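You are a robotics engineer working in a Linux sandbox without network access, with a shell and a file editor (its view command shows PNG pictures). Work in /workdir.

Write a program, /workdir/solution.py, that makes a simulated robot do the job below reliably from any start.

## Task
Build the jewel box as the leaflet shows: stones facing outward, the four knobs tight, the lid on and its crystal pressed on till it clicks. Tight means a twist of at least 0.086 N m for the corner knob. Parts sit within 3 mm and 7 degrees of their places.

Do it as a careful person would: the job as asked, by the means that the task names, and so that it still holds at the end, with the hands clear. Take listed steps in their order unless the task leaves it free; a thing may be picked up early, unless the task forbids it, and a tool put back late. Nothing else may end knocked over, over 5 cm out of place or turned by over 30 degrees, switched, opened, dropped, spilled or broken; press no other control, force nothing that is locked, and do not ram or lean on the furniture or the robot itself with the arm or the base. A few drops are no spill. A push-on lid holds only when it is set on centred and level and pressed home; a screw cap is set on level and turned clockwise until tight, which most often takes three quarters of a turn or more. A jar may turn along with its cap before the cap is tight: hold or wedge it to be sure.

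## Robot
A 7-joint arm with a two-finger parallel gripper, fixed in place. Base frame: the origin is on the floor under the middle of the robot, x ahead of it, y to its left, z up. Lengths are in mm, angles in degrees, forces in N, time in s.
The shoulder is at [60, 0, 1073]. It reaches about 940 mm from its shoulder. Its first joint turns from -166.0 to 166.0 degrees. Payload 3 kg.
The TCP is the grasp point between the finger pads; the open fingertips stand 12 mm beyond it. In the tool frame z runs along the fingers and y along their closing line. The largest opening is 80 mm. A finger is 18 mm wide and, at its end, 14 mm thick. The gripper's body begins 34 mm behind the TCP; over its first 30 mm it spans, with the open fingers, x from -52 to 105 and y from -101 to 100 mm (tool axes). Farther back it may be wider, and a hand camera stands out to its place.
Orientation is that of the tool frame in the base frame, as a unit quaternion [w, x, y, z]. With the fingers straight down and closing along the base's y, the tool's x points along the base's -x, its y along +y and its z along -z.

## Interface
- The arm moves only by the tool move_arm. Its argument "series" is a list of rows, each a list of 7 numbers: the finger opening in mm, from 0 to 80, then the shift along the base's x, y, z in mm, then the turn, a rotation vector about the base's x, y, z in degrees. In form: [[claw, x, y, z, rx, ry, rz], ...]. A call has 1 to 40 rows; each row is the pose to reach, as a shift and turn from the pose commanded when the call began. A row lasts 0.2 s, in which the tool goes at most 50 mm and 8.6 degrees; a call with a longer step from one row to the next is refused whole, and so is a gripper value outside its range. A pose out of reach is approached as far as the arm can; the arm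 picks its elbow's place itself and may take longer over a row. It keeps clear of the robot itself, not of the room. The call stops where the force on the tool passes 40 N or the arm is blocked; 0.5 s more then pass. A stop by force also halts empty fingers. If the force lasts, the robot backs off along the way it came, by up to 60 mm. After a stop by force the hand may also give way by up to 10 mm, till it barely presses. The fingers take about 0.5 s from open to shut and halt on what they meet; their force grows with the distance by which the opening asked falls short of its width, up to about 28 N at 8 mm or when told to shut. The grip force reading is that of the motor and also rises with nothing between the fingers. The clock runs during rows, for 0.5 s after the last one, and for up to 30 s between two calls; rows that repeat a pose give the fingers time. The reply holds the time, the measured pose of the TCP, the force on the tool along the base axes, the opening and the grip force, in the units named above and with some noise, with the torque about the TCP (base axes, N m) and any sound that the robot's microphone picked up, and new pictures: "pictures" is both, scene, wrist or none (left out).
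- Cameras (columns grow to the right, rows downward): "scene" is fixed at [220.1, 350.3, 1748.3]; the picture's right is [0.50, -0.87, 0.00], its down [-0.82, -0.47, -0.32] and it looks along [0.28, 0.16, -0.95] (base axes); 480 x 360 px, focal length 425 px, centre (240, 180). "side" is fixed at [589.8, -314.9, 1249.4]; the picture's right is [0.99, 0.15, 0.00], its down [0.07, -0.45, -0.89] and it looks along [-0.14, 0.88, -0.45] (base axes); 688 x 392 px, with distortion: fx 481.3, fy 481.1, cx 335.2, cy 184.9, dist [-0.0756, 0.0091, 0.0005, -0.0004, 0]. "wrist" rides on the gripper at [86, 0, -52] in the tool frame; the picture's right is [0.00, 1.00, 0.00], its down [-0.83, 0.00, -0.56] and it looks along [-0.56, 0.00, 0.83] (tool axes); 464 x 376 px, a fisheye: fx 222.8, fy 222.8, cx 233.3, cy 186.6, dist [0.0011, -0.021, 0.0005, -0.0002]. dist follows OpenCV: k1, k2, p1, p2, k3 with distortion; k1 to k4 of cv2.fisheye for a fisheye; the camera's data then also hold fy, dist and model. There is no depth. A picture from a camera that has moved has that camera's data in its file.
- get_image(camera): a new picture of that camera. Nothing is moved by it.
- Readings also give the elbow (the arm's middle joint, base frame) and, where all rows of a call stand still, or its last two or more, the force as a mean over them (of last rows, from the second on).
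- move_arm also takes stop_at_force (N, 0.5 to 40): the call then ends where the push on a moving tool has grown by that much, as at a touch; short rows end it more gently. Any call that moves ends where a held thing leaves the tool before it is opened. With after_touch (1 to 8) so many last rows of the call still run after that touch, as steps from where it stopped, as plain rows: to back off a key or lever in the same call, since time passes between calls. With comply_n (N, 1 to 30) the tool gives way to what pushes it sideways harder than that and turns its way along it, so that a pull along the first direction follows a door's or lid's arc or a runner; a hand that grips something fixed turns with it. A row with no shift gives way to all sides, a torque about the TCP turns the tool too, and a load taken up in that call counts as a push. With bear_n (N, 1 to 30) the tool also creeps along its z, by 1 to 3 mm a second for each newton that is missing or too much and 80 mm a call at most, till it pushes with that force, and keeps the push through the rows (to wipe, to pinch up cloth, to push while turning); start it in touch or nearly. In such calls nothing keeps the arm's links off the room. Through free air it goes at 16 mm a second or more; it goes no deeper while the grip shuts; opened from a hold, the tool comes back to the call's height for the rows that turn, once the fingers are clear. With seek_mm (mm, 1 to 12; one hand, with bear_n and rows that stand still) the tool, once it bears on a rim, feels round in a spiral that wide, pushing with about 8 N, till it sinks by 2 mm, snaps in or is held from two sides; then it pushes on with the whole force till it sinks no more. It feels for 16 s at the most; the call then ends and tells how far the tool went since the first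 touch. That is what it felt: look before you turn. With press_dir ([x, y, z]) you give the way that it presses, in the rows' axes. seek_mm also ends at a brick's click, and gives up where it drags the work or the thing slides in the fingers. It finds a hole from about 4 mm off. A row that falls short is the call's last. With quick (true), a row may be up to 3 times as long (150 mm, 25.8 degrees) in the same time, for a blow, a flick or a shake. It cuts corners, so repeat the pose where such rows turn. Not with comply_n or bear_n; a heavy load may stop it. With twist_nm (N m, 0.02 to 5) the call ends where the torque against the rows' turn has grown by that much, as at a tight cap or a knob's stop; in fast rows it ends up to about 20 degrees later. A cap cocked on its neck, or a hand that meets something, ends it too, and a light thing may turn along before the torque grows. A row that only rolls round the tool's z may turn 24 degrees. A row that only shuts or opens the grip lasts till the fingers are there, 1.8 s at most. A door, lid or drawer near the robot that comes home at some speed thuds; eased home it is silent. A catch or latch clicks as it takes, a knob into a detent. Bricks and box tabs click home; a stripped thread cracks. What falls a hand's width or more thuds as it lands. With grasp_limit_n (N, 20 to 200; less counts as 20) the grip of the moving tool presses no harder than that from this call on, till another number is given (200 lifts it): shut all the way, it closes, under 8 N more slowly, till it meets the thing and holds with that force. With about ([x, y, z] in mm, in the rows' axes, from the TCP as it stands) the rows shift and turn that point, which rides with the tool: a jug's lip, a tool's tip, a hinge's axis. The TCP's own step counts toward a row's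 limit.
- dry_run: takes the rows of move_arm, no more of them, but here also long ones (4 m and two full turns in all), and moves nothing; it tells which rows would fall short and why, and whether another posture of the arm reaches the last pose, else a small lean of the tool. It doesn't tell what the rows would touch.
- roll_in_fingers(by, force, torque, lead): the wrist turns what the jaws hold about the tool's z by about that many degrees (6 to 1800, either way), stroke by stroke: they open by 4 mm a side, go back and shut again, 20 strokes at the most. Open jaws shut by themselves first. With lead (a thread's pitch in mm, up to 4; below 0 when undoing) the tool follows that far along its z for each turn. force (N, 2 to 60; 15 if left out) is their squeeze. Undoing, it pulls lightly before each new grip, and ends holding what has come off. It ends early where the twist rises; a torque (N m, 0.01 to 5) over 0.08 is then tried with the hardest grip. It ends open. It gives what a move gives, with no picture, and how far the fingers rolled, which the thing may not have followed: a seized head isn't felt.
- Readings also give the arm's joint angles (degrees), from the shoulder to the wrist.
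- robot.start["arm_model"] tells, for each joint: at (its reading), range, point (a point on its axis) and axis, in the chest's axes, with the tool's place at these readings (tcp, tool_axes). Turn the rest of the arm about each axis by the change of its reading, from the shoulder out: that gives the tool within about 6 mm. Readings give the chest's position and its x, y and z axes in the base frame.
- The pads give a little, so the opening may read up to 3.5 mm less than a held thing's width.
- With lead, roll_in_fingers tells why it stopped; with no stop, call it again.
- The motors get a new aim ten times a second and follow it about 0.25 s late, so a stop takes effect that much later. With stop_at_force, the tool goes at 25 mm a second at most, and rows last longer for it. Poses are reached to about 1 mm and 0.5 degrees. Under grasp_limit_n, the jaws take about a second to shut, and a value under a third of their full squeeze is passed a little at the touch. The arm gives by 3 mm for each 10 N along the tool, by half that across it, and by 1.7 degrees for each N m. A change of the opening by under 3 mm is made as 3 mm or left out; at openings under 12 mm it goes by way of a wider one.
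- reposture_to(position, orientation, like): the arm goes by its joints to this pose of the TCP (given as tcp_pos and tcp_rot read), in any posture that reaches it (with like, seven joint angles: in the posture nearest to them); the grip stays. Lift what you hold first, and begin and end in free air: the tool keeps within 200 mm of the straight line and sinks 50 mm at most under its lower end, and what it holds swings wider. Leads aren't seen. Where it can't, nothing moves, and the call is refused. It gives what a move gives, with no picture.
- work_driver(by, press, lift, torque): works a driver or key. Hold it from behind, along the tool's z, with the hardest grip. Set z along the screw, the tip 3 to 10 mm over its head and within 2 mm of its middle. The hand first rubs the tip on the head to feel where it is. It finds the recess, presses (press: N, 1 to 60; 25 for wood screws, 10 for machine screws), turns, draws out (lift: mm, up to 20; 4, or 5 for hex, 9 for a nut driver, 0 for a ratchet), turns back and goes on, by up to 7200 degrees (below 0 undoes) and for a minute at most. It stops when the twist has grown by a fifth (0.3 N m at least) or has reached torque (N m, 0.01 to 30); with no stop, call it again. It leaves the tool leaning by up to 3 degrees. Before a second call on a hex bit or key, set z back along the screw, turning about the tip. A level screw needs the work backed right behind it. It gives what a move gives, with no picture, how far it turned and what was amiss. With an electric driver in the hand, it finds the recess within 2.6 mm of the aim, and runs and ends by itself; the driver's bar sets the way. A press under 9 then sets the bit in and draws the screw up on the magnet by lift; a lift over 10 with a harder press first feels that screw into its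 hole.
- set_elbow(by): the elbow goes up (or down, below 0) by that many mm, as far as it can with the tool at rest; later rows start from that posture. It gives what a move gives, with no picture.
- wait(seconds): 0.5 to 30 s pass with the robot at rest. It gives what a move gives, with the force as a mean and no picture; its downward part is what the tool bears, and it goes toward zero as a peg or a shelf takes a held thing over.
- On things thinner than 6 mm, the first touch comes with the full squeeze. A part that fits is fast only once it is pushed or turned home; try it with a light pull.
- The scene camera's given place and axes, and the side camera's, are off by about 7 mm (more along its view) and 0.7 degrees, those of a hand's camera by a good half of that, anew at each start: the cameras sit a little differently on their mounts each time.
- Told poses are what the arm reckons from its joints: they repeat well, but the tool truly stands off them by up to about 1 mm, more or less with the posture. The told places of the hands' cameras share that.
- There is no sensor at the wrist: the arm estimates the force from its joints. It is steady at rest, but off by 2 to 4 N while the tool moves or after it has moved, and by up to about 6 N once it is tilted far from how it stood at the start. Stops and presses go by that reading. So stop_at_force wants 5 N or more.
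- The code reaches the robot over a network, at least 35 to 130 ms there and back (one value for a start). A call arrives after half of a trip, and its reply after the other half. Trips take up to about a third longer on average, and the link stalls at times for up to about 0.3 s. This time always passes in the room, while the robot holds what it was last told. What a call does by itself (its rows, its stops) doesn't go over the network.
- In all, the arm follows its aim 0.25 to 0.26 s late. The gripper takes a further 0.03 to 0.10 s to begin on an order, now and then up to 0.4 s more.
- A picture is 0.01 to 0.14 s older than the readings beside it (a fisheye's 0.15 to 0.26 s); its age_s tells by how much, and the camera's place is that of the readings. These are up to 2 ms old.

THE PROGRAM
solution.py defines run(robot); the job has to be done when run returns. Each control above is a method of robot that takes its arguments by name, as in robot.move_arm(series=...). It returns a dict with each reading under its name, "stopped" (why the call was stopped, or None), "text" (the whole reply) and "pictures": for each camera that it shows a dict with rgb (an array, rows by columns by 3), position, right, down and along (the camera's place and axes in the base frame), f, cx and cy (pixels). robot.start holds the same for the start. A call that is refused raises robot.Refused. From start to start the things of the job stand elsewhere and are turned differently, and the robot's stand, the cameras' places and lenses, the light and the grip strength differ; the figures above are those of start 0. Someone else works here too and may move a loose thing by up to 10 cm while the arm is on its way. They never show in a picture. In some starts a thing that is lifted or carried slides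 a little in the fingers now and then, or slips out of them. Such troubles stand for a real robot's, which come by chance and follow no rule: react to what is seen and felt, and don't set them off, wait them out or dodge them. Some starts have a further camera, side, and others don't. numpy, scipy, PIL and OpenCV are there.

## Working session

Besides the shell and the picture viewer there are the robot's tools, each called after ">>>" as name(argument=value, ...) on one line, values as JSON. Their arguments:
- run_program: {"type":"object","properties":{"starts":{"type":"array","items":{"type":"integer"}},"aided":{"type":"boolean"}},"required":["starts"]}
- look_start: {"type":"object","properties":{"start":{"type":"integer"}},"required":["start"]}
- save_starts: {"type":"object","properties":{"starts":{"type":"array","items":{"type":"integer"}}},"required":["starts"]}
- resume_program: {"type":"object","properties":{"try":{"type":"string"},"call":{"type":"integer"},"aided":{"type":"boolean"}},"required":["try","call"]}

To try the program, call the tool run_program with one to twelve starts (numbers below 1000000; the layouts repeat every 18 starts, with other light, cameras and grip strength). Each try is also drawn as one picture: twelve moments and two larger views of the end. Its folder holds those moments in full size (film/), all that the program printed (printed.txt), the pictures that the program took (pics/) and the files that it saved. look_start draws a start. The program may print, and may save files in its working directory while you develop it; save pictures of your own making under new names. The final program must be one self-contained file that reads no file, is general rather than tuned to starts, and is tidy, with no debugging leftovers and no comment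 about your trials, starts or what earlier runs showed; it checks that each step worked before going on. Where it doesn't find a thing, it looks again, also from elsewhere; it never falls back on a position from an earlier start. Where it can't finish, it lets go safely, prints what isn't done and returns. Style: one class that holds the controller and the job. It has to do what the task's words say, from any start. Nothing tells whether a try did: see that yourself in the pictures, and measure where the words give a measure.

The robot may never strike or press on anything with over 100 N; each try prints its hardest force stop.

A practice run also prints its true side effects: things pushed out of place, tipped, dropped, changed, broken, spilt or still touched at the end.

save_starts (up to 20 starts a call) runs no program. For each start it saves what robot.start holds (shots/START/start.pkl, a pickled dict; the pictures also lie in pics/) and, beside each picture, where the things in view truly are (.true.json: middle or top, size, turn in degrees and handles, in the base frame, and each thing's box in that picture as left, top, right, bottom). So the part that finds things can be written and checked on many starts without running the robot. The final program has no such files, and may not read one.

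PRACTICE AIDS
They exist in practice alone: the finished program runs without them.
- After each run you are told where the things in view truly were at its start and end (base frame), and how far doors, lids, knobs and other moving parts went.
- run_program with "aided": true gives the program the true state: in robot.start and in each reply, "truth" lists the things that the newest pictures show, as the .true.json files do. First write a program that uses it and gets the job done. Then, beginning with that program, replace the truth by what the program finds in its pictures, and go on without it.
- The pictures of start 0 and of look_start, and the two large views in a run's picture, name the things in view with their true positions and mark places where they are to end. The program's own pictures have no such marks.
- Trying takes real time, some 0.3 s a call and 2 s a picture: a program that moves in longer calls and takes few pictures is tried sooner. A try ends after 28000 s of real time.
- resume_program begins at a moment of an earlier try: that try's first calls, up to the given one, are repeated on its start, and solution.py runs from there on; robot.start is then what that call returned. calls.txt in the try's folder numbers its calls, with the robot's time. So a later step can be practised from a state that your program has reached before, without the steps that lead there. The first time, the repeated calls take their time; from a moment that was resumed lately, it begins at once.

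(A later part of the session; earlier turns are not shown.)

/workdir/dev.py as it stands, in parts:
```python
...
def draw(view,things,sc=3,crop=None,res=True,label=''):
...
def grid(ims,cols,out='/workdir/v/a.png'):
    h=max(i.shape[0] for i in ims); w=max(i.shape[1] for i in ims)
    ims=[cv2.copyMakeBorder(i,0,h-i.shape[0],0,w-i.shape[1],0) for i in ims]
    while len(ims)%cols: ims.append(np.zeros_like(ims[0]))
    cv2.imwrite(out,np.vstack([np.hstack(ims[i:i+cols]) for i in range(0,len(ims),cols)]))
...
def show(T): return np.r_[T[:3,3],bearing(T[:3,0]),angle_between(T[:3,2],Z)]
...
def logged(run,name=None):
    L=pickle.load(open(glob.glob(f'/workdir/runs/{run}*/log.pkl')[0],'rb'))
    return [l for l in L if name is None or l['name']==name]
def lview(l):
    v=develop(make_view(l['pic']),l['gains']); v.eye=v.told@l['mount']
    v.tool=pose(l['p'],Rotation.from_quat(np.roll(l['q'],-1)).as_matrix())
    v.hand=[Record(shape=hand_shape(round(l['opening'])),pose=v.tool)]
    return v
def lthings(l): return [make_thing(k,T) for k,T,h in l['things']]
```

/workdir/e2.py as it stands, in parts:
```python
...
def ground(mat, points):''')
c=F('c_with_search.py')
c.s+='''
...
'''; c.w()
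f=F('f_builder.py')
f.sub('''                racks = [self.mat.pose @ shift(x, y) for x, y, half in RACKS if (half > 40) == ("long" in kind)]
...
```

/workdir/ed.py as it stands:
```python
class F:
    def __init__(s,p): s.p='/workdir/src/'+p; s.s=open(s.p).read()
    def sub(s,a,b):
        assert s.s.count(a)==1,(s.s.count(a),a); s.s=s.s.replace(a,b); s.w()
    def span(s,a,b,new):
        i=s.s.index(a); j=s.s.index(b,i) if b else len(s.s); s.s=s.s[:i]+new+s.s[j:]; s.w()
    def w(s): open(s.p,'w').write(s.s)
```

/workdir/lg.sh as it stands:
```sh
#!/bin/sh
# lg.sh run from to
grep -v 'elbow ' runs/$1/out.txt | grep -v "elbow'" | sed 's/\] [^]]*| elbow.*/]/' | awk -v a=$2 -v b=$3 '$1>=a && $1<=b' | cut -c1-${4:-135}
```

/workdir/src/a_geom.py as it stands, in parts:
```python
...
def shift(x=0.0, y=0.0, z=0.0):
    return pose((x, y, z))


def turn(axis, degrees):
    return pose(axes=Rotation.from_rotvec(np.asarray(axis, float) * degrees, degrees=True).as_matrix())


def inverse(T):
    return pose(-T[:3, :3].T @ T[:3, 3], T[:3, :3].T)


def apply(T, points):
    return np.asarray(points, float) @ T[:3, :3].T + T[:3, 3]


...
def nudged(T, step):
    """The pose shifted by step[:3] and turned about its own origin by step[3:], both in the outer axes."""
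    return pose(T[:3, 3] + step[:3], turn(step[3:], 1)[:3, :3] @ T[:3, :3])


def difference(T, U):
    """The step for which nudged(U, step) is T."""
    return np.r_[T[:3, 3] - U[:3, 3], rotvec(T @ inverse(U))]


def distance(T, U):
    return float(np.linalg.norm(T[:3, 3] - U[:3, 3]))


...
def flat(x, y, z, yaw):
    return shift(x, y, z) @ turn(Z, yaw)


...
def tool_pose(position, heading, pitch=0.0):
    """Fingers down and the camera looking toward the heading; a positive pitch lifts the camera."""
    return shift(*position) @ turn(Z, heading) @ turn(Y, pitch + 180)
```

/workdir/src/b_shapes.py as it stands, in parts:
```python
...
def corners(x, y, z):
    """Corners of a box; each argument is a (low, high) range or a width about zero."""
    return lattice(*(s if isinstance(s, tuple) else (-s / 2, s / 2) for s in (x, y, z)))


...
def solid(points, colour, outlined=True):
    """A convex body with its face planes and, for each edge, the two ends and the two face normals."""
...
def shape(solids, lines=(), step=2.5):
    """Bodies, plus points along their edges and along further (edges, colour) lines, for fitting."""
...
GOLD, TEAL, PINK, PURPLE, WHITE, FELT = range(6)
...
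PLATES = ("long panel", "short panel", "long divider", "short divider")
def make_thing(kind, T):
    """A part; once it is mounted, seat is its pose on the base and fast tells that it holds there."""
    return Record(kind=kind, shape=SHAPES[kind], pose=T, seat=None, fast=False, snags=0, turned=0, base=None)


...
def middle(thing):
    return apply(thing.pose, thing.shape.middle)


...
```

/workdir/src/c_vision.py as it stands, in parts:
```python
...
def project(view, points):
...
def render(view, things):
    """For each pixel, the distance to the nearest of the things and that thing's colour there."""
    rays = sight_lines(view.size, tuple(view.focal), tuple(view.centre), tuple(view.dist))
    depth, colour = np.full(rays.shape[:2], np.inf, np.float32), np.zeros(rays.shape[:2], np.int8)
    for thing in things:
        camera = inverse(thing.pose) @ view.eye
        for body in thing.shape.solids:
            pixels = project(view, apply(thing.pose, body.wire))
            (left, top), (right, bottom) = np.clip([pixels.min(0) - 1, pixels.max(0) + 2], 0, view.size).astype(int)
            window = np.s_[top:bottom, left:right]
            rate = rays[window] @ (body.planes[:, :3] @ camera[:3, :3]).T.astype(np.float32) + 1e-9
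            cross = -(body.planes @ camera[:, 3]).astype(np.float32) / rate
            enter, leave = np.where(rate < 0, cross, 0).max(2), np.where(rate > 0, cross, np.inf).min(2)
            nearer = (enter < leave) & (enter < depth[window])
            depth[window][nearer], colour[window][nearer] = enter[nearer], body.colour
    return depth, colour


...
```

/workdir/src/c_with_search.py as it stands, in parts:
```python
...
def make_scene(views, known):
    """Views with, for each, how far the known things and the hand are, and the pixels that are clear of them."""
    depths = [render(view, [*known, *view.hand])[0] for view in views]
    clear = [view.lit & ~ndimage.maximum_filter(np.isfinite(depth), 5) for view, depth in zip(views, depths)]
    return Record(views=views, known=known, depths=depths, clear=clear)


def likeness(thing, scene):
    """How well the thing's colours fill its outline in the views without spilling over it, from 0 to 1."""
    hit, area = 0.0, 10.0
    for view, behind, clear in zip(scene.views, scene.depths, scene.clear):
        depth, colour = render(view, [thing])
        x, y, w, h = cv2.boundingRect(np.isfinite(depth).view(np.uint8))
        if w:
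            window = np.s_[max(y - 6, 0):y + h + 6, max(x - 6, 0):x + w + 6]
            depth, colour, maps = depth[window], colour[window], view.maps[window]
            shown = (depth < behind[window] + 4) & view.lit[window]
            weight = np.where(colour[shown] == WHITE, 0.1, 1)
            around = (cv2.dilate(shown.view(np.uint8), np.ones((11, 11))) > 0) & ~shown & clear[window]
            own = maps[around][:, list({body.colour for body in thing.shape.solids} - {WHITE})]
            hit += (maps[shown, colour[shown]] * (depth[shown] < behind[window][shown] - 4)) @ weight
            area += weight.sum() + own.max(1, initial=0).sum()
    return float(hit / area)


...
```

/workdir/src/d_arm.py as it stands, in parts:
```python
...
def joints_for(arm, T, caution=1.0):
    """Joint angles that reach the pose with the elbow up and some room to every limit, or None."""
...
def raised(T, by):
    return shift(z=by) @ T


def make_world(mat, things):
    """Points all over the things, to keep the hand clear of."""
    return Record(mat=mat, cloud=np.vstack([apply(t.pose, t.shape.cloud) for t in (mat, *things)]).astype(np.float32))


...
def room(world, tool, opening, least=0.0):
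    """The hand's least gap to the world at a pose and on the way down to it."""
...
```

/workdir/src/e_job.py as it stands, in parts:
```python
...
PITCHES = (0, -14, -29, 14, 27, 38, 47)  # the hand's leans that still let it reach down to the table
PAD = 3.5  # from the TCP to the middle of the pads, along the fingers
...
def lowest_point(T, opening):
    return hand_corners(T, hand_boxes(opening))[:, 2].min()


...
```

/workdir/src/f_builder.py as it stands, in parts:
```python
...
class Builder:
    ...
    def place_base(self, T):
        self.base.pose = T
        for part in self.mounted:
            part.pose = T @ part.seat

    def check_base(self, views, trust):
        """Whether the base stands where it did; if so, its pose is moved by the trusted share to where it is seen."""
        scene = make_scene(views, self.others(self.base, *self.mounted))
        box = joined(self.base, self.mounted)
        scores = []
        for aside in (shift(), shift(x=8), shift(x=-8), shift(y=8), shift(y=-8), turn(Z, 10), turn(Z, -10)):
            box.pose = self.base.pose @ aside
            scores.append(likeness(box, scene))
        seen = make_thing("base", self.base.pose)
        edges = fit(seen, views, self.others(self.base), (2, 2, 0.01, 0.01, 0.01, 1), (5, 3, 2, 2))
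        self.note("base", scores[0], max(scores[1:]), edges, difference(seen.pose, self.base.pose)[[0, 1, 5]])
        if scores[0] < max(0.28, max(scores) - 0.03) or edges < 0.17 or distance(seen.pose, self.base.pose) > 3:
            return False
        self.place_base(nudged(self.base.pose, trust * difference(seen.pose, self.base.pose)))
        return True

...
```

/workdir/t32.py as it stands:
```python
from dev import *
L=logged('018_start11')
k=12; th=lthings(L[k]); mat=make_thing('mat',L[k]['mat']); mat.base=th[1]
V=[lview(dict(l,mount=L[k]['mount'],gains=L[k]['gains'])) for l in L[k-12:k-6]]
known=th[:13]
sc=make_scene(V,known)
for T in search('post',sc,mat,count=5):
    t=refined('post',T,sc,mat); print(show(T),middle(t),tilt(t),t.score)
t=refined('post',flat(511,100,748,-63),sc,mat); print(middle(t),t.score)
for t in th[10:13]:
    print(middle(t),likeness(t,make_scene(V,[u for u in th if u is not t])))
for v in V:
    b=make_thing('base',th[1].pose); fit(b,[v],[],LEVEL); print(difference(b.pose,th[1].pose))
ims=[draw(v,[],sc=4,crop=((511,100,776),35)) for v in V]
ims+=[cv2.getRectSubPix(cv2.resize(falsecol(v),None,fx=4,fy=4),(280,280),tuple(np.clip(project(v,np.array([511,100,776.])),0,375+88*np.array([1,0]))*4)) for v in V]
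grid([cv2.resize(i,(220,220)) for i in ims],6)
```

View /workdir/v/a.png

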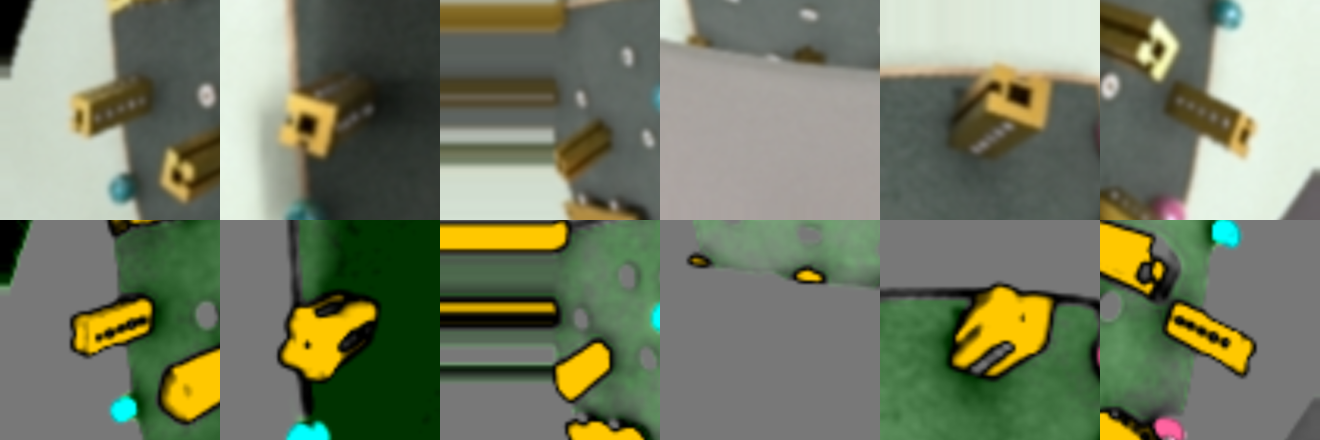

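```bash
cd /workdir && python - <<'E'
from ed import F
f=F('c_with_search.py')
f.sub('''    """Views with, for each, how far the known things and the hand are, and the pixels that are clear of them."""
    depths = [render(view, [*known, *view.hand])[0] for view in views]
''','''    """Views with, for each, the known things and the hand as it should show them, and the pixels clear of them."""
    depths, colours = zip(*(render(view, [*known, *view.hand]) for view in views))
''')
f.sub("depths=depths, clear=clear)","depths=depths, colours=colours, clear=clear)")
f.sub('''    """How well the thing's colours fill its outline in the views without spilling over it, from 0 to 1."""
    hit, area = 0.0, 10.0
    for view, behind, clear in zip(scene.views, scene.depths, scene.clear):''','''    """How well the thing's colours fill its outline in the views without spilling over it, from 0 to 1.

    A colour that a known thing behind it has as well tells nothing.
    """
    hit, area = 0.0, 10.0
    for view, behind, backdrop, clear in zip(scene.views, scene.depths, scene.colours, scene.clear):''')
f.sub('''            weight = np.where(colour[shown] == WHITE, 0.1, 1)
''','''            telling = (colour != backdrop[window])[shown]
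            weight = np.where(telling & (colour[shown] != WHITE), 1, 0.1)
''')
f.sub("hit += (maps[shown, colour[shown]] * (depth[shown] < behind[window][shown] - 4)) @ weight","hit += (maps[shown, colour[shown]] * telling * (depth[shown] < behind[window][shown] - 4)) @ weight")
f=F('c_vision.py')
f.sub("np.zeros(rays.shape[:2], np.int8)","np.full(rays.shape[:2], -1, np.int8)")
E
sed -n 86,223p src/b_shapes.py; python t32.py | head -9
```

```text
GOLD, TEAL, PINK, PURPLE, WHITE, FELT = range(6)
RODS = [(56, 41), (-56, 41), (-56, -41), (56, -41)]
FLOOR, ROD_TOP, POST_HEIGHT, FRAME_HEIGHT = 16.5, 86.0, 56.0, 6.0
FRAME_TOP = FLOOR + POST_HEIGHT + FRAME_HEIGHT
MAT_SIZE, MAT_THICKNESS = np.array([727.0, 290.0]), 8.0
RACKS = [("long panel", -164.5, -100, 50), ("long panel", -164.5, -10, 50), ("long divider", -164.5, 80, 53),
         ("short divider", -299.5, -100, 38), ("short panel", -299.5, -10, 35), ("short panel", -299.5, 80, 35)]


def base_shape():
    bodies = [solid(corners(142, 112, (0, FLOOR)), WHITE)]
    for x, y in RODS:
        span = [tuple(sorted(np.sign(c) * np.array([2.75, p]))) for c, p in zip((x, y), (44, 37.5))]
        bodies.append(solid(corners(*span, (FLOOR, FLOOR + 6)), PINK))
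        bodies.append(solid(lathe([(2.5, FLOOR + 8), (2.5, ROD_TOP - 1), (1.5, ROD_TOP)], 8, (x, y)), GOLD))
    return shape(bodies, step=4)


def frame_shape():
    bars = [corners(132, (y - 9.75, y + 9.75), (0, FRAME_HEIGHT)) for y in (-41.25, 41.25)]
    bars += [corners((x - 9.75, x + 9.75), 102, (0, FRAME_HEIGHT)) for x in (-56.25, 56.25)]
    lines = [rim(lathe([(3.5, 0)], 8, at)[:, :2], FRAME_HEIGHT, 1, True) for at in RODS]
    for z, up in ((FRAME_HEIGHT, 1), (0, -1)):
        lines += [rim(rectangle(132, 102), z, up), rim(rectangle(93, 63), z, up, True)]
    return shape([solid(bar, GOLD, False) for bar in bars], [(line, GOLD) for line in lines], 3.5)


def post_shape():
    """The grooves are in the faces toward +x and +y."""
    ends = [(rim(rectangle(8.8, 8.8), z, up, True), GOLD) for z, up in ((POST_HEIGHT, 1), (0, -1))]
    return shape([solid(corners(20, 20, (0, POST_HEIGHT)), GOLD)], ends, 2)


def plate_shape(length, thickness, height, colour):
    """A panel or divider; a panel's stones face toward -y."""
    points = np.vstack([corners(length, thickness, (2.5, height)), corners(length - 4, 2, (0, 1))])
    return shape([solid(points, colour)])


def gem_shape(profile, colour):
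    """A knob or the crystal: a faceted barrel on a gold collar."""
    radius, collar = profile[0]
    return shape([solid(lathe(profile, 12), colour), solid(lathe([(radius, 0), (radius, collar)], 12), GOLD)], step=2)


def lid_shape(low=4.0, high=8.0, boss=21.0, cut=4.0, radius=8.8):
    plate = np.vstack([corners(100, 70 - 2 * cut, (low, high)), corners(100 - 2 * cut, 70, (low, high))])
    return shape([solid(plate, PURPLE), solid(corners(90, 60, (0, low)), PURPLE, False),
                  solid(lathe([(radius, high), (radius, boss)]), GOLD), solid(lathe([(2, boss), (2, 28)], 8), GOLD)])


def mat_shape():
    """The kit's mat, from the middle of its top, with its racks, pegs and bars."""
    fittings = [lathe([(3.5, 0), (3.5, 12)], 6, (121, y)) for y in (80, 19, -42, -103)]
    for at in [(181, y) for y in (80, 19, -42, -103)] + [(271, -72)]:
        fittings.append(lathe([(6, 0), (6, 3), (1.5, 9)], 6, at))
    fittings += [corners((x - 4, x + 4), (10, 129), (0, 12)) for x in (259, 319)]
    for _, x, y, half in RACKS:
        fittings += [corners((x + end - 6, x + end + 6), (y - 9, y + 9), (0, 13)) for end in (1 - half, half - 1)]
    bodies = [solid(corners(*MAT_SIZE, (-MAT_THICKNESS, 0)), FELT, False)]
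    bodies[0].cloud = bodies[0].wire
    bodies += [solid(points, WHITE, False) for points in fittings]
    return shape(bodies, [(rim(rectangle(*(MAT_SIZE - 8)), 0), FELT)], 12)


def hand_boxes(opening):
    """The hand as (low corner, high corner) boxes in the tool's axes."""
    half = opening / 2
    finger = [((-9, half, -7), (9, half + 14, 12)), ((-11, half + 8, -20), (11, half + 20, -5)),
              ((-11, half + 10, -34), (11, half + 28, -18))]
    other = [((a[0], -b[1], a[2]), (b[0], -a[1], b[2])) for a, b in finger]
    body = [((-22, -101, -50), (22, 101, -34)), ((-32, -101, -105), (32, 101, -50)),
            ((-52, -18, -105), (-22, 18, -42)), ((-55, -55, -300), (55, 55, -100)),
            ((30, -16, -105), (85, 16, -62)), ((82, -16, -90), (109, 16, -47))]
    return np.array(finger + other + body, float)


@functools.lru_cache
def hand_shape(opening):
    """What the wrist camera sees of the hand."""
    bodies = [corners((-22, 22), 202, (-100, -34))]
    for side in (1, -1):
        half = side * opening / 2
        bodies.append(corners(18, (half, half + side * 14), (-7, 11.5)))
        bodies.append(np.vstack([corners(19, (half + side * 9, half + side * 16), (-7, -6)),
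                                 corners(22, (half + side * 14, half + side * 28), (-36, -22))]))
    return shape([solid(points, FELT, False) for points in bodies], [(rim(rectangle(1, 1), 0), FELT)])


SHAPES = {
    "mat": mat_shape(), "leaflet": shape([solid(corners(430, (-5, 320), (-10, 4)), WHITE)], step=50),
    "base": base_shape(), "frame": frame_shape(), "post": post_shape(), "lid": lid_shape(),
    "long panel": plate_shape(99, 4, 55, PURPLE), "short panel": plate_shape(69, 4, 55, PURPLE),
    "long divider": plate_shape(105, 3, 44, PINK), "short divider": plate_shape(75, 3, 44, PINK),
    "knob": gem_shape([(7.5, 3), (9.4, 5.5), (9.4, 14.5), (7.5, 18), (4, 20)], TEAL),
    "crystal": gem_shape([(8.5, 3), (11, 6.5), (11, 15), (8.5, 19), (4.5, 21.5)], PINK)}

GEMS = ("knob", "crystal")
PLATES = ("long panel", "short panel", "long divider", "short divider")


def make_thing(kind, T):
    """A part; once it is mounted, seat is its pose on the base and fast tells that it holds there."""
    return Record(kind=kind, shape=SHAPES[kind], pose=T, seat=None, fast=False, snags=0, turned=0, base=None)


@functools.lru_cache(maxsize=2)
def joined_shape(seats):
    bodies = [solid(apply(np.reshape(seat, (4, 4)), body.points), body.colour, body.outlined)
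              for kind, seat in seats for body in SHAPES[kind].solids]
    return shape(SHAPES["base"].solids + bodies, step=4)


def joined(base, parts):
    """The base and the parts mounted on it as one thing."""
    return Record(shape=joined_shape(tuple((part.kind, tuple(part.seat.flat)) for part in parts)), pose=base.pose)


def middle(thing):
    return apply(thing.pose, thing.shape.middle)


def top_of(thing):
    return apply(thing.pose, thing.shape.points)[:, 2].max()


def tilt(thing):
    return angle_between(thing.pose[:3, 2], Z)


def racks_for(kind, mat):
    return [mat.pose @ shift(x, y) for holds, x, y, _ in RACKS if holds == kind]


def ground(mat, points):
    """The height of the mat or the table under each point."""
    on_mat = (np.abs(apply(inverse(mat.pose), points)[..., :2]) < MAT_SIZE / 2).all(-1)
    return mat.pose[2, 3] - MAT_THICKNESS * ~on_mat
[509.82  97.77 747.58 -43.41   0.  ] [508.44  98.99 775.6 ] 0.00018678140132685804 0.6290761002212377
[543.87  17.65 753.58 121.32  90.  ] [544.39  50.79 749.6 ] 89.99991808906788 0.15588929836236853
[546.93 289.79 747.59 -43.41   0.  ] [549.28 287.29 775.6 ] 0.00012010322505679853 0.32849959582641297
[534.81 242.06 753.59 121.32  90.  ] [551.59 263.98 743.59] 89.21450238062157 0.24509317421743973
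[530.2  280.84 747.59 -13.41   0.  ] [539.67 277.36 778.2 ] 9.747898251946177 0.2953322933594607
[508.49  99.2  775.6 ] 0.6279120014671307
[316.88 580.22 775.6 ] 0.7376004968167081
[432.14  89.96 775.6 ] 0.6750656257297251
[475.34 183.61 775.6 ] 0.6429061862226306
```

```bash
cd /workdir && sh lg.sh 018_start9 1230 2000 150 | grep -v "^ *[0-9]* ==" | head -70
```

```text
1230 pre 0.81 1.00 [-1.4  1.5 -0.2] 
1234 shut 17.70 18.80 -0.39 
1259 seen knob True 0.81 moved 4 [-0.1 -0.6  0.1] yaw -154.2 tilt 0/0 
1259 plan 2.79 
1263 pre 0.76 1.00 [0.2 0.1 0.2] 
1266 shut 17.70 18.60 -0.32 
1272 grip 0.00 0.85 0.85  TRUE [-0.2  0.1 -0.1] yaw -154.6 tilt 0/0
1272 base 0.64 0.56 0.14 [0.9 0.2 0.5] 
1272 FINDBASE 
1300 base 0.63 0.54 0.31 [ 0.1 -0.4  0.2] 
1304 grip 1.00 0.85 0.85  TRUE [0.4 0.1 0.3] yaw -154.0 tilt 0/0
1304 base 0.63 0.57 0.12 [ 0.1 -0.5 -0.2] 
1304 FINDBASE 
1332 base 0.63 0.54 0.32 [ 0.1 -0.3 -0.2] 
1332 SETBACK the base does not stay in its place [511.4 448.3 873.5] [ 62.6  31.  -19.  107.7  14.2  43.3  55.7]  43.3, 55.7]
1358 seen knob True 0.82 moved 0 [-0.2 -0.1 -0. ] yaw -153.9 tilt 0/0 
1358 plan 2.84 
1367 pre 0.77 1.00 [-0.4  0.3  0.1] 
1370 shut 17.70 18.60 -0.18 
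1376 grip 0.00 0.72 0.72  TRUE [ 0.4 -0.1 -0.2] yaw -153.9 tilt 0/0
1376 base 0.61 0.54 0.11 [-1.3  1.3 -0.7] 
1376 FINDBASE 
1401 base 0.64 0.54 0.32 [-0.  -0.1  0. ] 
1405 grip 0.00 0.73 0.73  TRUE [-0.1  0.1  0.3] yaw -153.9 tilt 0/1
1405 base 0.60 0.52 0.13 [0.4 0.4 0. ] 
1405 FINDBASE 
1429 base 0.63 0.54 0.32 [ 0.2 -0.1 -0.5] 
1429 SETBACK the base does not stay in its place [511.1 448.6 873.6] [ 64.3  31.5 -20.9 107.4  15.7  44.   54.7]  44.0, 54.7]
1454 seen knob True 0.82 moved 1 [-0.5 -0.2 -0.5] yaw -155.1 tilt 0/0 
1454 plan 3.47 
1464 pre 0.79 1.00 [-0.4  0.6  0.2] 
1467 shut 17.70 18.60 -0.27 
1472 grip 0.00 0.85 0.85  TRUE [-0.1  0.1 -0.6] yaw -155.5 tilt 0/0
1472 base 0.64 0.57 0.19 [ 0.7 -0.2  0.3] 
1477 lower 6.04 [ 0.  -0.3 -0.3] [0.3 0.  3.3]  TRUE [-0.7 -1.1 -0.1] yaw -157.0 tilt 0/0
1484 roll 150.00 None 846.60  
1486 route -4 24.00 
1496 base 0.65 0.56 0.41 [-0.4  0.3 -0.1] 
1496 verify 0.73 [ 0.2  0.1  2.6  0.1 -0.1 -0.1] 
1509 seen lid True 0.87 moved 1 [-0.1 -0.1 -0.7] yaw 0.4 tilt 0/0 
1509 plan 5.77 
1516 pre 0.88 1.00 [-1.1  0.5  0.4] 
1520 shut 17.20 17.50 0.07 
1525 grip 0.00 0.74 0.74  TRUE [-0.3  0.4 -0.6] yaw 0.5 tilt 0/0
1525 base 0.69 0.63 0.40 [ 0.1  0.9 -0. ] 
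1530 lower -0.80 [0.7 0.2 0.3] [ 0.3 -0.3  4.7]  TRUE [ 0.4 -0.2 -1. ] yaw 0.5 tilt 0/0
1539 base 0.81 0.65 0.66 [-0.1 -0.1 -0.1] 
1539 verify 0.80 [-0.2  0.1 -0.1 -0.4 -0.8  0.1] 
1555 seen crystal True 0.77 moved 11 at [759.7 382.9 750.4] tilt 55 
1555 regrasp inf 55.00 None 0 
1555 SETBACK there is no way to take the crystal [676.  340.  828.5] [   7.    48.7   27.1   87.9  -26.6   50.  -160.1] 50.0, -160.1]
1572 seen crystal True 0.78 moved 0 at [759.6 383.1 750.4] tilt 55 
1572 regrasp inf 55.00 None 0 
1572 SETBACK there is no way to take the crystal [672.1 335.  822.6] [ 41.   45.5 -14.7  90.1  14.8  46.6  56.1]  46.6, 56.1]
1590 seen crystal True 0.78 moved 0 at [759.5 383.1 750.4] tilt 55 
1590 regrasp inf 55.00 None 0 
1590 SETBACK there is no way to take the crystal [672.2 335.3 822.1] [   6.    48.7   27.6   89.3  -27.1   49.1 -159.9] 49.1, -159.9]
1609 seen crystal True 0.77 moved 1 at [759.6 382.9 749.9] tilt 55 
1609 regrasp inf 55.00 None 0 
1609 SETBACK there is no way to take the crystal [671.5 335.2 822.3] [ 50.   47.9 -25.8  89.8  26.3  48.4  50.1]  48.4, 50.1]
1626 seen crystal True 0.79 moved 1 at [759.5 382.9 750.5] tilt 55 
1626 regrasp inf 55.00 None 0 
1626 SETBACK there is no way to take the crystal [671.9 335.1 821.7] [  15.    45.8   16.2   90.2  -15.5   46.5 -166.4] 46.5, -166.4]
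1644 seen crystal True 0.77 moved 0 at [759.6 383.  750.4] tilt 55 
1644 regrasp inf 55.00 None 0 
1644 SETBACK there is no way to take the crystal [671.4 334.9 821.6] [ 50.9  48.2 -26.8  89.9  26.9  48.3  49.9]  48.3, 49.9]
```

```bash
cd /workdir && cat > t32.py <<'E'
from dev import *
L=logged('018_start9')
ims=[]
ls=[l for l in L if l['name'].startswith('crystal')]
for l in ls[:3]:
    v=lview(l); th=lthings(l); ims.append(draw(v,th,sc=2,crop=((760,383,750),110),label=str(l['time'])))
mat=make_thing('mat',l['mat']); print(apply(inverse(mat.pose),[760,383,750]), show(th[0].pose), apply(inverse(th[0].pose),[760,383,750]))
for t0 in (1272,1376,1472):
    l=min(L,key=lambda l:abs(l['time']-t0)); v=lview(l); th=lthings(l); ims.append(draw(v,th,sc=2,crop=(middle(th[1]),110),label=str(l['time'])))
grid(ims,3)
E
python t32.py; grep -h "^ *[0-9]* base " runs/018*/out.txt | awk '{print $5}' | sort -n | head -30 | tr '\n' ' '
```

```text
[251.44 209.3    2.69] [609.46 558.21 739.33 -54.81  60.  ] [229.95  20.27 -13.78]
0.11 0.12 0.12 0.13 0.14 0.17 0.19 0.21 0.22 0.25 0.26 0.29 0.30 0.30 0.30 0.30 0.31 0.31 0.31 0.32 0.32 0.32 0.32 0.32 0.32 0.33 0.33 0.33 0.33 0.34 
```

View /workdir/v/a.png

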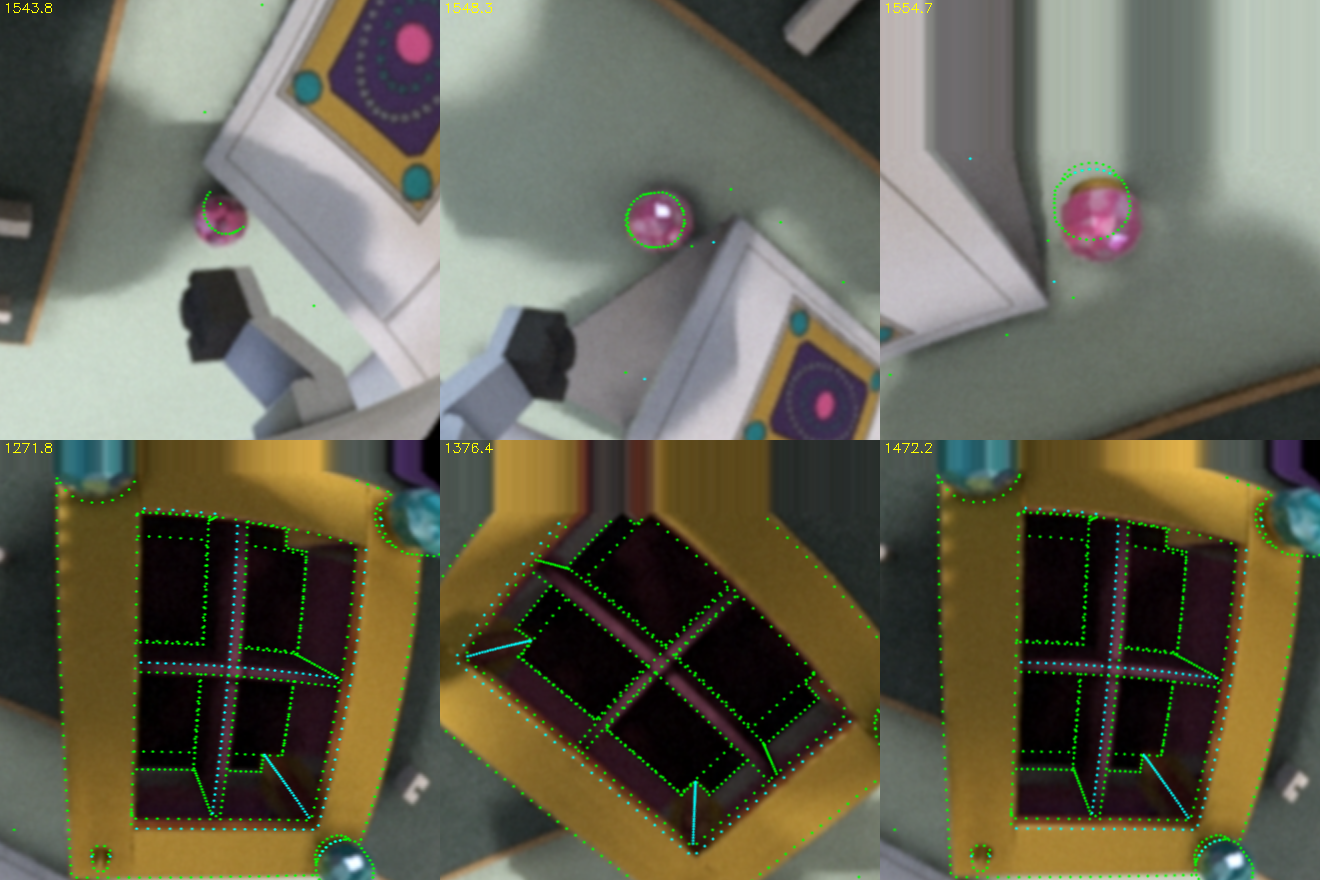

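```bash
cd /workdir && python - <<'E'
from ed import F
f=F('f_builder.py')
f.sub('''        if scores[0] < max(0.28, max(scores) - 0.03) or edges < 0.17 or distance(seen.pose, self.base.pose) > 3:
            return False
        self.place_base(nudged(self.base.pose, trust * difference(seen.pose, self.base.pose)))
''','''        too_dark = edges < 0.17
        if scores[0] < (max(0.5, *scores) if too_dark else max(0.28, max(scores) - 0.03)):
            return False
        if not too_dark:
            if distance(seen.pose, self.base.pose) > 3:
                return False
            self.place_base(nudged(self.base.pose, trust * difference(seen.pose, self.base.pose)))
''')
E
sed -n 1,85p src/b_shapes.py; cat > t33.py <<'E'
from dev import *
done={}
for f in sorted(glob.glob('runs/01[1-8]*/states.pkl'))[::-1]:
    n=int(f.split('start')[1].split('/')[0])
    if n in done: continue
    S=pickle.load(open(f,'rb'))
    if isinstance(S,dict): S=list(S.values())
    if not S: continue
    s=S[0]; done[n]=1
    out=[]
    for p in s['parts']:
        k,T=p[:2]; t=make_thing(k,T); q=apply(inverse(s['leaflet']),middle(t)); d=np.linalg.norm(np.maximum(np.abs(q-[0,157,0])-[210,160,0],0))
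        r=np.linalg.norm((middle(t)-s['arm'].points[0])[:2])
        if k=='crystal' or k not in PLATES and (d<75 or r>770 or r<300): out.append('%s m%s d%.0f r%.0f'%(k,apply(inverse(s['mat']),middle(t))[:2].round().astype(int),d,r))
    print(n,s['arm'].points[0].round(),out)
E
python t33.py | sort -n
```

```text
# ---------------------------------------------------------------- shapes

def spaced(start, end, step):
    return np.linspace(start, end, 2 + int(np.linalg.norm(end - start) / step))


def lattice(*values):
    return np.stack(np.meshgrid(*values, indexing="ij"), -1).reshape(-1, len(values)).astype(float)


def corners(x, y, z):
    """Corners of a box; each argument is a (low, high) range or a width about zero."""
    return lattice(*(s if isinstance(s, tuple) else (-s / 2, s / 2) for s in (x, y, z)))


def lathe(profile, sides=16, at=(0, 0)):
    angles = np.arange(sides) * 2 * np.pi / sides
    return np.array([(at[0] + r * np.cos(a), at[1] + r * np.sin(a), z) for r, z in profile for a in angles])


def rectangle(x, y, at=(0, 0)):
    return np.array([(-x, -y), (x, -y), (x, y), (-x, y)]) / 2 + at


def solid(points, colour, outlined=True):
    """A convex body with its face planes and, for each edge, the two ends and the two face normals."""
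    hull = ConvexHull(points)
    edges = []
    for i, neighbours in enumerate(hull.neighbors):
        for k, j in enumerate(neighbours):
            a, b = hull.equations[i, :3], hull.equations[j, :3]
            if i < j and a @ b < 0.9999:
                edges.append([*points[np.delete(hull.simplices[i], k)], a, b])
    body = Record(points=points[hull.vertices], planes=np.unique(hull.equations.round(5), axis=0),
                  edges=np.array(edges), colour=colour, outlined=outlined)
    body.wire = np.unique(np.round([p for a, b, _, _ in edges for p in spaced(a, b, 6)], 1), axis=0)
    inner = lattice(*(spaced(low, high, 8) for low, high in zip(points.min(0), points.max(0))))
    body.cloud = np.vstack([body.wire, inner[depth_inside(body, inner) > -0.1]])
    return body


def rim(polygon, z, up=1, hole=False):
    """Edges round a flat face at height z (up is -1 for an underside), or round a hole in it."""
    edges = []
    for a, b in zip(polygon, np.roll(polygon, -1, axis=0)):
        wall = unit([b[1] - a[1], a[0] - b[0], 0]) * (-1 if hole else 1)
        edges.append([(*a, z), (*b, z), Z * up, wall])
    return np.array(edges, float)


def shape(solids, lines=(), step=2.5):
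    """Bodies, plus points along their edges and along further (edges, colour) lines, for fitting."""
    samples, colours = [], []
    for edges, colour in [(s.edges, s.colour) for s in solids if s.outlined] + list(lines):
        for a, b, n1, n2 in edges:
            count = max(1, round(np.linalg.norm(b - a) / step))
            for t in (np.arange(count) + 0.5) / count:
                samples.append([a + (b - a) * t, unit(b - a), n1, n2])
                colours.append(colour)
    samples = np.array(samples).reshape(-1, 4, 3)
    points = np.vstack([s.points for s in solids])
    low, high = points.min(0), points.max(0)
    return Record(solids=solids, at=samples[:, 0], along=samples[:, 1], n1=samples[:, 2], n2=samples[:, 3],
                  colours=np.array(colours, int), points=points, middle=(low + high) / 2, size=high - low,
                  radius=np.linalg.norm(high - low) / 2, cloud=np.vstack([s.cloud for s in solids]))


def depth_inside(body, points):
    """How far each point lies inside a convex body; below zero outside."""
    return -(points @ body.planes[:, :3].T + body.planes[:, 3]).max(1)


def blocks(body, points, eye):
    """Which of the sight lines from the points to the eye pass through the body."""
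    start = points @ body.planes[:, :3].T + body.planes[:, 3] + 0.15
    rate = (body.planes[:, :3] @ eye + body.planes[:, 3] + 0.15) - start
    rate = np.where(np.abs(rate) < 1e-9, 1e-9, rate)
    cross = -start / rate
    enter = np.where(rate < 0, cross, 0).max(1)
    leave = np.where(rate > 0, cross, 1).min(1)
    return enter < leave


0 [  60.    0. 1073.] ['crystal m[ 278 -132] d311 r570']
1 [  60.   -0. 1073.] ['knob m[120 144] d63 r602', 'crystal m[ 64 -18] d206 r432']
2 [  60.    0. 1073.] ['knob m[ 138 -166] d423 r286', 'knob m[ 224 -164] d439 r299', 'crystal m[ -9 -27] d257 r451']
3 [  60.   -0. 1073.] ['post m[ 60 184] d66 r749', 'crystal m[151  95] d155 r673']
4 [  60.    0. 1073.] ['knob m[236 160] d56 r593', 'knob m[ 174 -166] d384 r273', 'crystal m[347 -29] d266 r422']
5 [  60.    0. 1073.] ['post m[ 278 -179] d394 r293', 'crystal m[246 -33] d250 r423']
6 [  60.   -0. 1073.] ['crystal m[346 -82] d325 r504']
7 [  60.   -0. 1073.] ['post m[290 188] d131 r790', 'crystal m[380  68] d270 r686']
8 [  60.    0. 1073.] ['knob m[  74 -166] d368 r285', 'crystal m[117 158] d44 r605']
9 [  60.    0. 1073.] ['crystal m[251 217] d30 r804']
10 [  60.   -0. 1073.] ['crystal m[123 -69] d283 r497']
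11 [  60.    0. 1073.] ['crystal m[ 333 -143] d322 r408']
12 [  60.   -0. 1073.] ['crystal m[ 106 -159] d389 r449']
13 [  60.    0. 1073.] ['post m[ 29 174] d32 r696', 'post m[-135  159] d60 r744', 'knob m[162 162] d38 r661', 'crystal m[116   3] d198 r510']
14 [  60.   -0. 1073.] ['crystal m[ 314 -160] d414 r372']
16 [  60.   -0. 1073.] ['knob m[170 136] d70 r652', 'crystal m[ 301 -116] d322 r470']
17 [  60.    0. 1073.] ['knob m[109 185] d52 r683', 'crystal m[ 291 -125] d381 r391']
```

```bash
cd /workdir && cat t13.py | head -50; cat > t34.py <<'E'
from dev import *
S=pickle.load(open('runs/018_start9/states.pkl','rb')); s=S[-1]; arm=s['arm']
print(arm.limits)
mat=make_thing('mat',s['mat']); leaf=make_thing('leaflet',s['leaflet'])
cr=make_thing('crystal',flat(759.6,383,739.7,0))
for caution in (1,.6,.3,0):
    print(caution,[r for r in range(700,900,2) if joints_for(arm,tool_pose((60+r*.877,r*.48,754),100),caution) is not None][-1])
print(joints_for(arm,tool_pose((759.6,383,754),100),0))
w=make_world(mat,[leaf,cr]); w=make_world(mat,[leaf])
c=middle(cr)
for roll in (0,8,-8,15,-15):
  for pitch in PITCHES:
    row=[]
    for h in range(0,360,15):
        T=shift(*(c+Z))@tool_pose((0,0,0),h,pitch)@turn(X,roll)@shift(z=-PAD)
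        lift=max(0,739.7+1.5-lowest_point(T,35)); T=raised(T,lift)
        g=room(w,T,35); j=[joints_for(arm,T,k) is not None for k in (1,.3)]
        if g>=0 and j[1] and lift<8: row.append('%d:g%.0f l%.0f %s'%(h,g,lift,'' if j[0] else '*'))
    print(roll,pitch,row)
E
python t34.py
```

```text
from dev import *
class B(Builder):
    def note(s,*w): s.w=w
def truth_pose(u,kind,mat,s):
    T=flat(*u['centre'],u['yaw'])
    if u['tilt']>20:
        loc=apply(inverse(mat.pose),u['centre'])[:2]/MAT_SIZE; k=np.abs(loc).argmax()
        T=flat(*u['centre'],bearing(mat.pose[:3,k]*np.sign(loc[k]))+{5:-8,7:-33,13:-6,14:15}.get(s,0))@turn(Y,u['tilt'])
    return T@shift(*-SHAPES[kind].middle)
def setup(s):
    st=pickle.load(open(f'shots/{s}/start.pkl','rb')); b=B(Record(start=st)); b.mat=make_thing('mat',true_mat(s))
    v=[develop(make_view(st['pictures']['scene']),np.ones(3))]; b.leaflet=find_leaflet(v,b.mat); b.leaflet.pose=shift(*b.mat.pose[:3,1]*10*(s==13))@b.leaflet.pose
    b.parts=[make_thing(k,truth_pose(u,k,b.mat,s)) for u in truth0(s) for k in [KIND.get(u['name'],u['name'])]]
    b.base=[p for p in b.parts if p.kind=='base'][0]; return b
if __name__=='__main__':
  for s in map(int,sys.argv[1:]):
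    b=setup(s); out=[]; t0=time.time()
    def sim(p,plan):
        p.pose=plan[1]@inverse(plan[0])@p.pose; t=tilt(p)
        if p.kind in GEMS: p.pose=rested(p.kind,p.pose,b.mat) if t<40 or t>70 else aligned(p.pose,Z,unit(p.pose[:3,2]*[1,1,0]))
        elif p.kind=='post' and t>150: p.pose=p.pose@shift(z=56)@turn(X,180)
    for p in b.loose:
        if p.kind in ('post','lid',*GEMS) and distance(p.pose,b.base.pose)<180 and b.shut_in(p):
            plan=b.plan_regrasp(p); out.append('SHUT %s %.0f'%(p.kind,b.w[1]))
            if plan: sim(p,plan)
    for kind,seat in STEPS:
        c=[p for p in b.parts if p.kind==kind and p.seat is None]
        if not c: continue
        p=min(c,key=lambda p:(tilt(p)>20,distance(p.pose,b.base.pose))); o=''
        for n in range(6):
            plan=b.plan_install(p,b.base.pose@seat) if tilt(p)<20 else None
            if plan: 
                if b.w[1]>8 or o: o+=' ok %.0f'%b.w[1]
                break
            plan=b.plan_regrasp(p); o+=' R(%.0f) %.0f'%(tilt(p),b.w[1])
            if not plan: break
            p.pose=plan[1]@inverse(plan[0])@p.pose; t=tilt(p)
            if kind in GEMS: p.pose=rested(kind,p.pose,b.mat) if t<40 or t>70 else aligned(p.pose,Z,unit(p.pose[:3,2]*[1,1,0]))
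            elif kind=='post' and t>150: p.pose=p.pose@shift(z=56)@turn(X,180)
        if o: out.append(kind+o)
        p.seat=seat; p.pose=b.base.pose@seat
    print(s,'; '.join(out),'| %.0fs'%(time.time()-t0),flush=True)
[[-164.  164.]
 [ -99.   99.]
 [-164.  164.]
 [   6.  174.]
 [-164.  164.]
 [ -33.  179.]
 [-209.  119.]]
1 794
0.6 798
0.3 798
0 798
[ 28.68  80.42   0.    33.94   0.02  65.63 -71.35]
0 0 []
0 -14 []
0 -29 []
0 14 []
0 27 []
0 38 []
0 47 []
8 0 []
8 -14 []
8 -29 []
8 14 []
8 27 []
8 38 []
8 47 []
-8 0 []
-8 -14 []
-8 -29 []
-8 14 []
-8 27 []
-8 38 ['300:g0 l5 ']
-8 47 []
15 0 []
15 -14 ['120:g0 l8 ']
15 -29 []
15 14 []
15 27 []
15 38 []
15 47 []
-15 0 []
-15 -14 []
-15 -29 []
-15 14 ['300:g0 l8 ']
-15 27 []
-15 38 []
-15 47 []
```

```bash
cd /workdir && cat > t34.py <<'E'
from dev import *
from scipy.optimize import least_squares
L=logged('018_start9'); ls=[l for l in L if l['name'].startswith('crystal')][:6]
V=[lview(l) for l in ls]; th=lthings(ls[-1]); leaf=th[0]
px=[project(v,np.array([760,383,750.]))+(np.array(p)-220)/2 for v,p in zip(V,[(205,162),(300,218),(167,303)])]
r=least_squares(lambda p:np.ravel([project(v,p)-q for v,q in zip(V,px)]),[750,400,760.]); print(r.x,r.fun,apply(inverse(leaf.pose),r.x), apply(inverse(leaf.pose),middle(th[-1])))
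exact=Record(kind='l',shape=shape([solid(corners(420,(17,314),(-3,0)),WHITE)],step=6),pose=leaf.pose)
grid([draw(v,[exact],sc=1) for v in V],3)
E
python t34.py
```

```text
[730.49 388.69 744.97] [-0.44  0.19 -0.37 -0.2  -0.58  0.05] [208.29   5.49   1.75] [229.89  20.51 -13.33]
```

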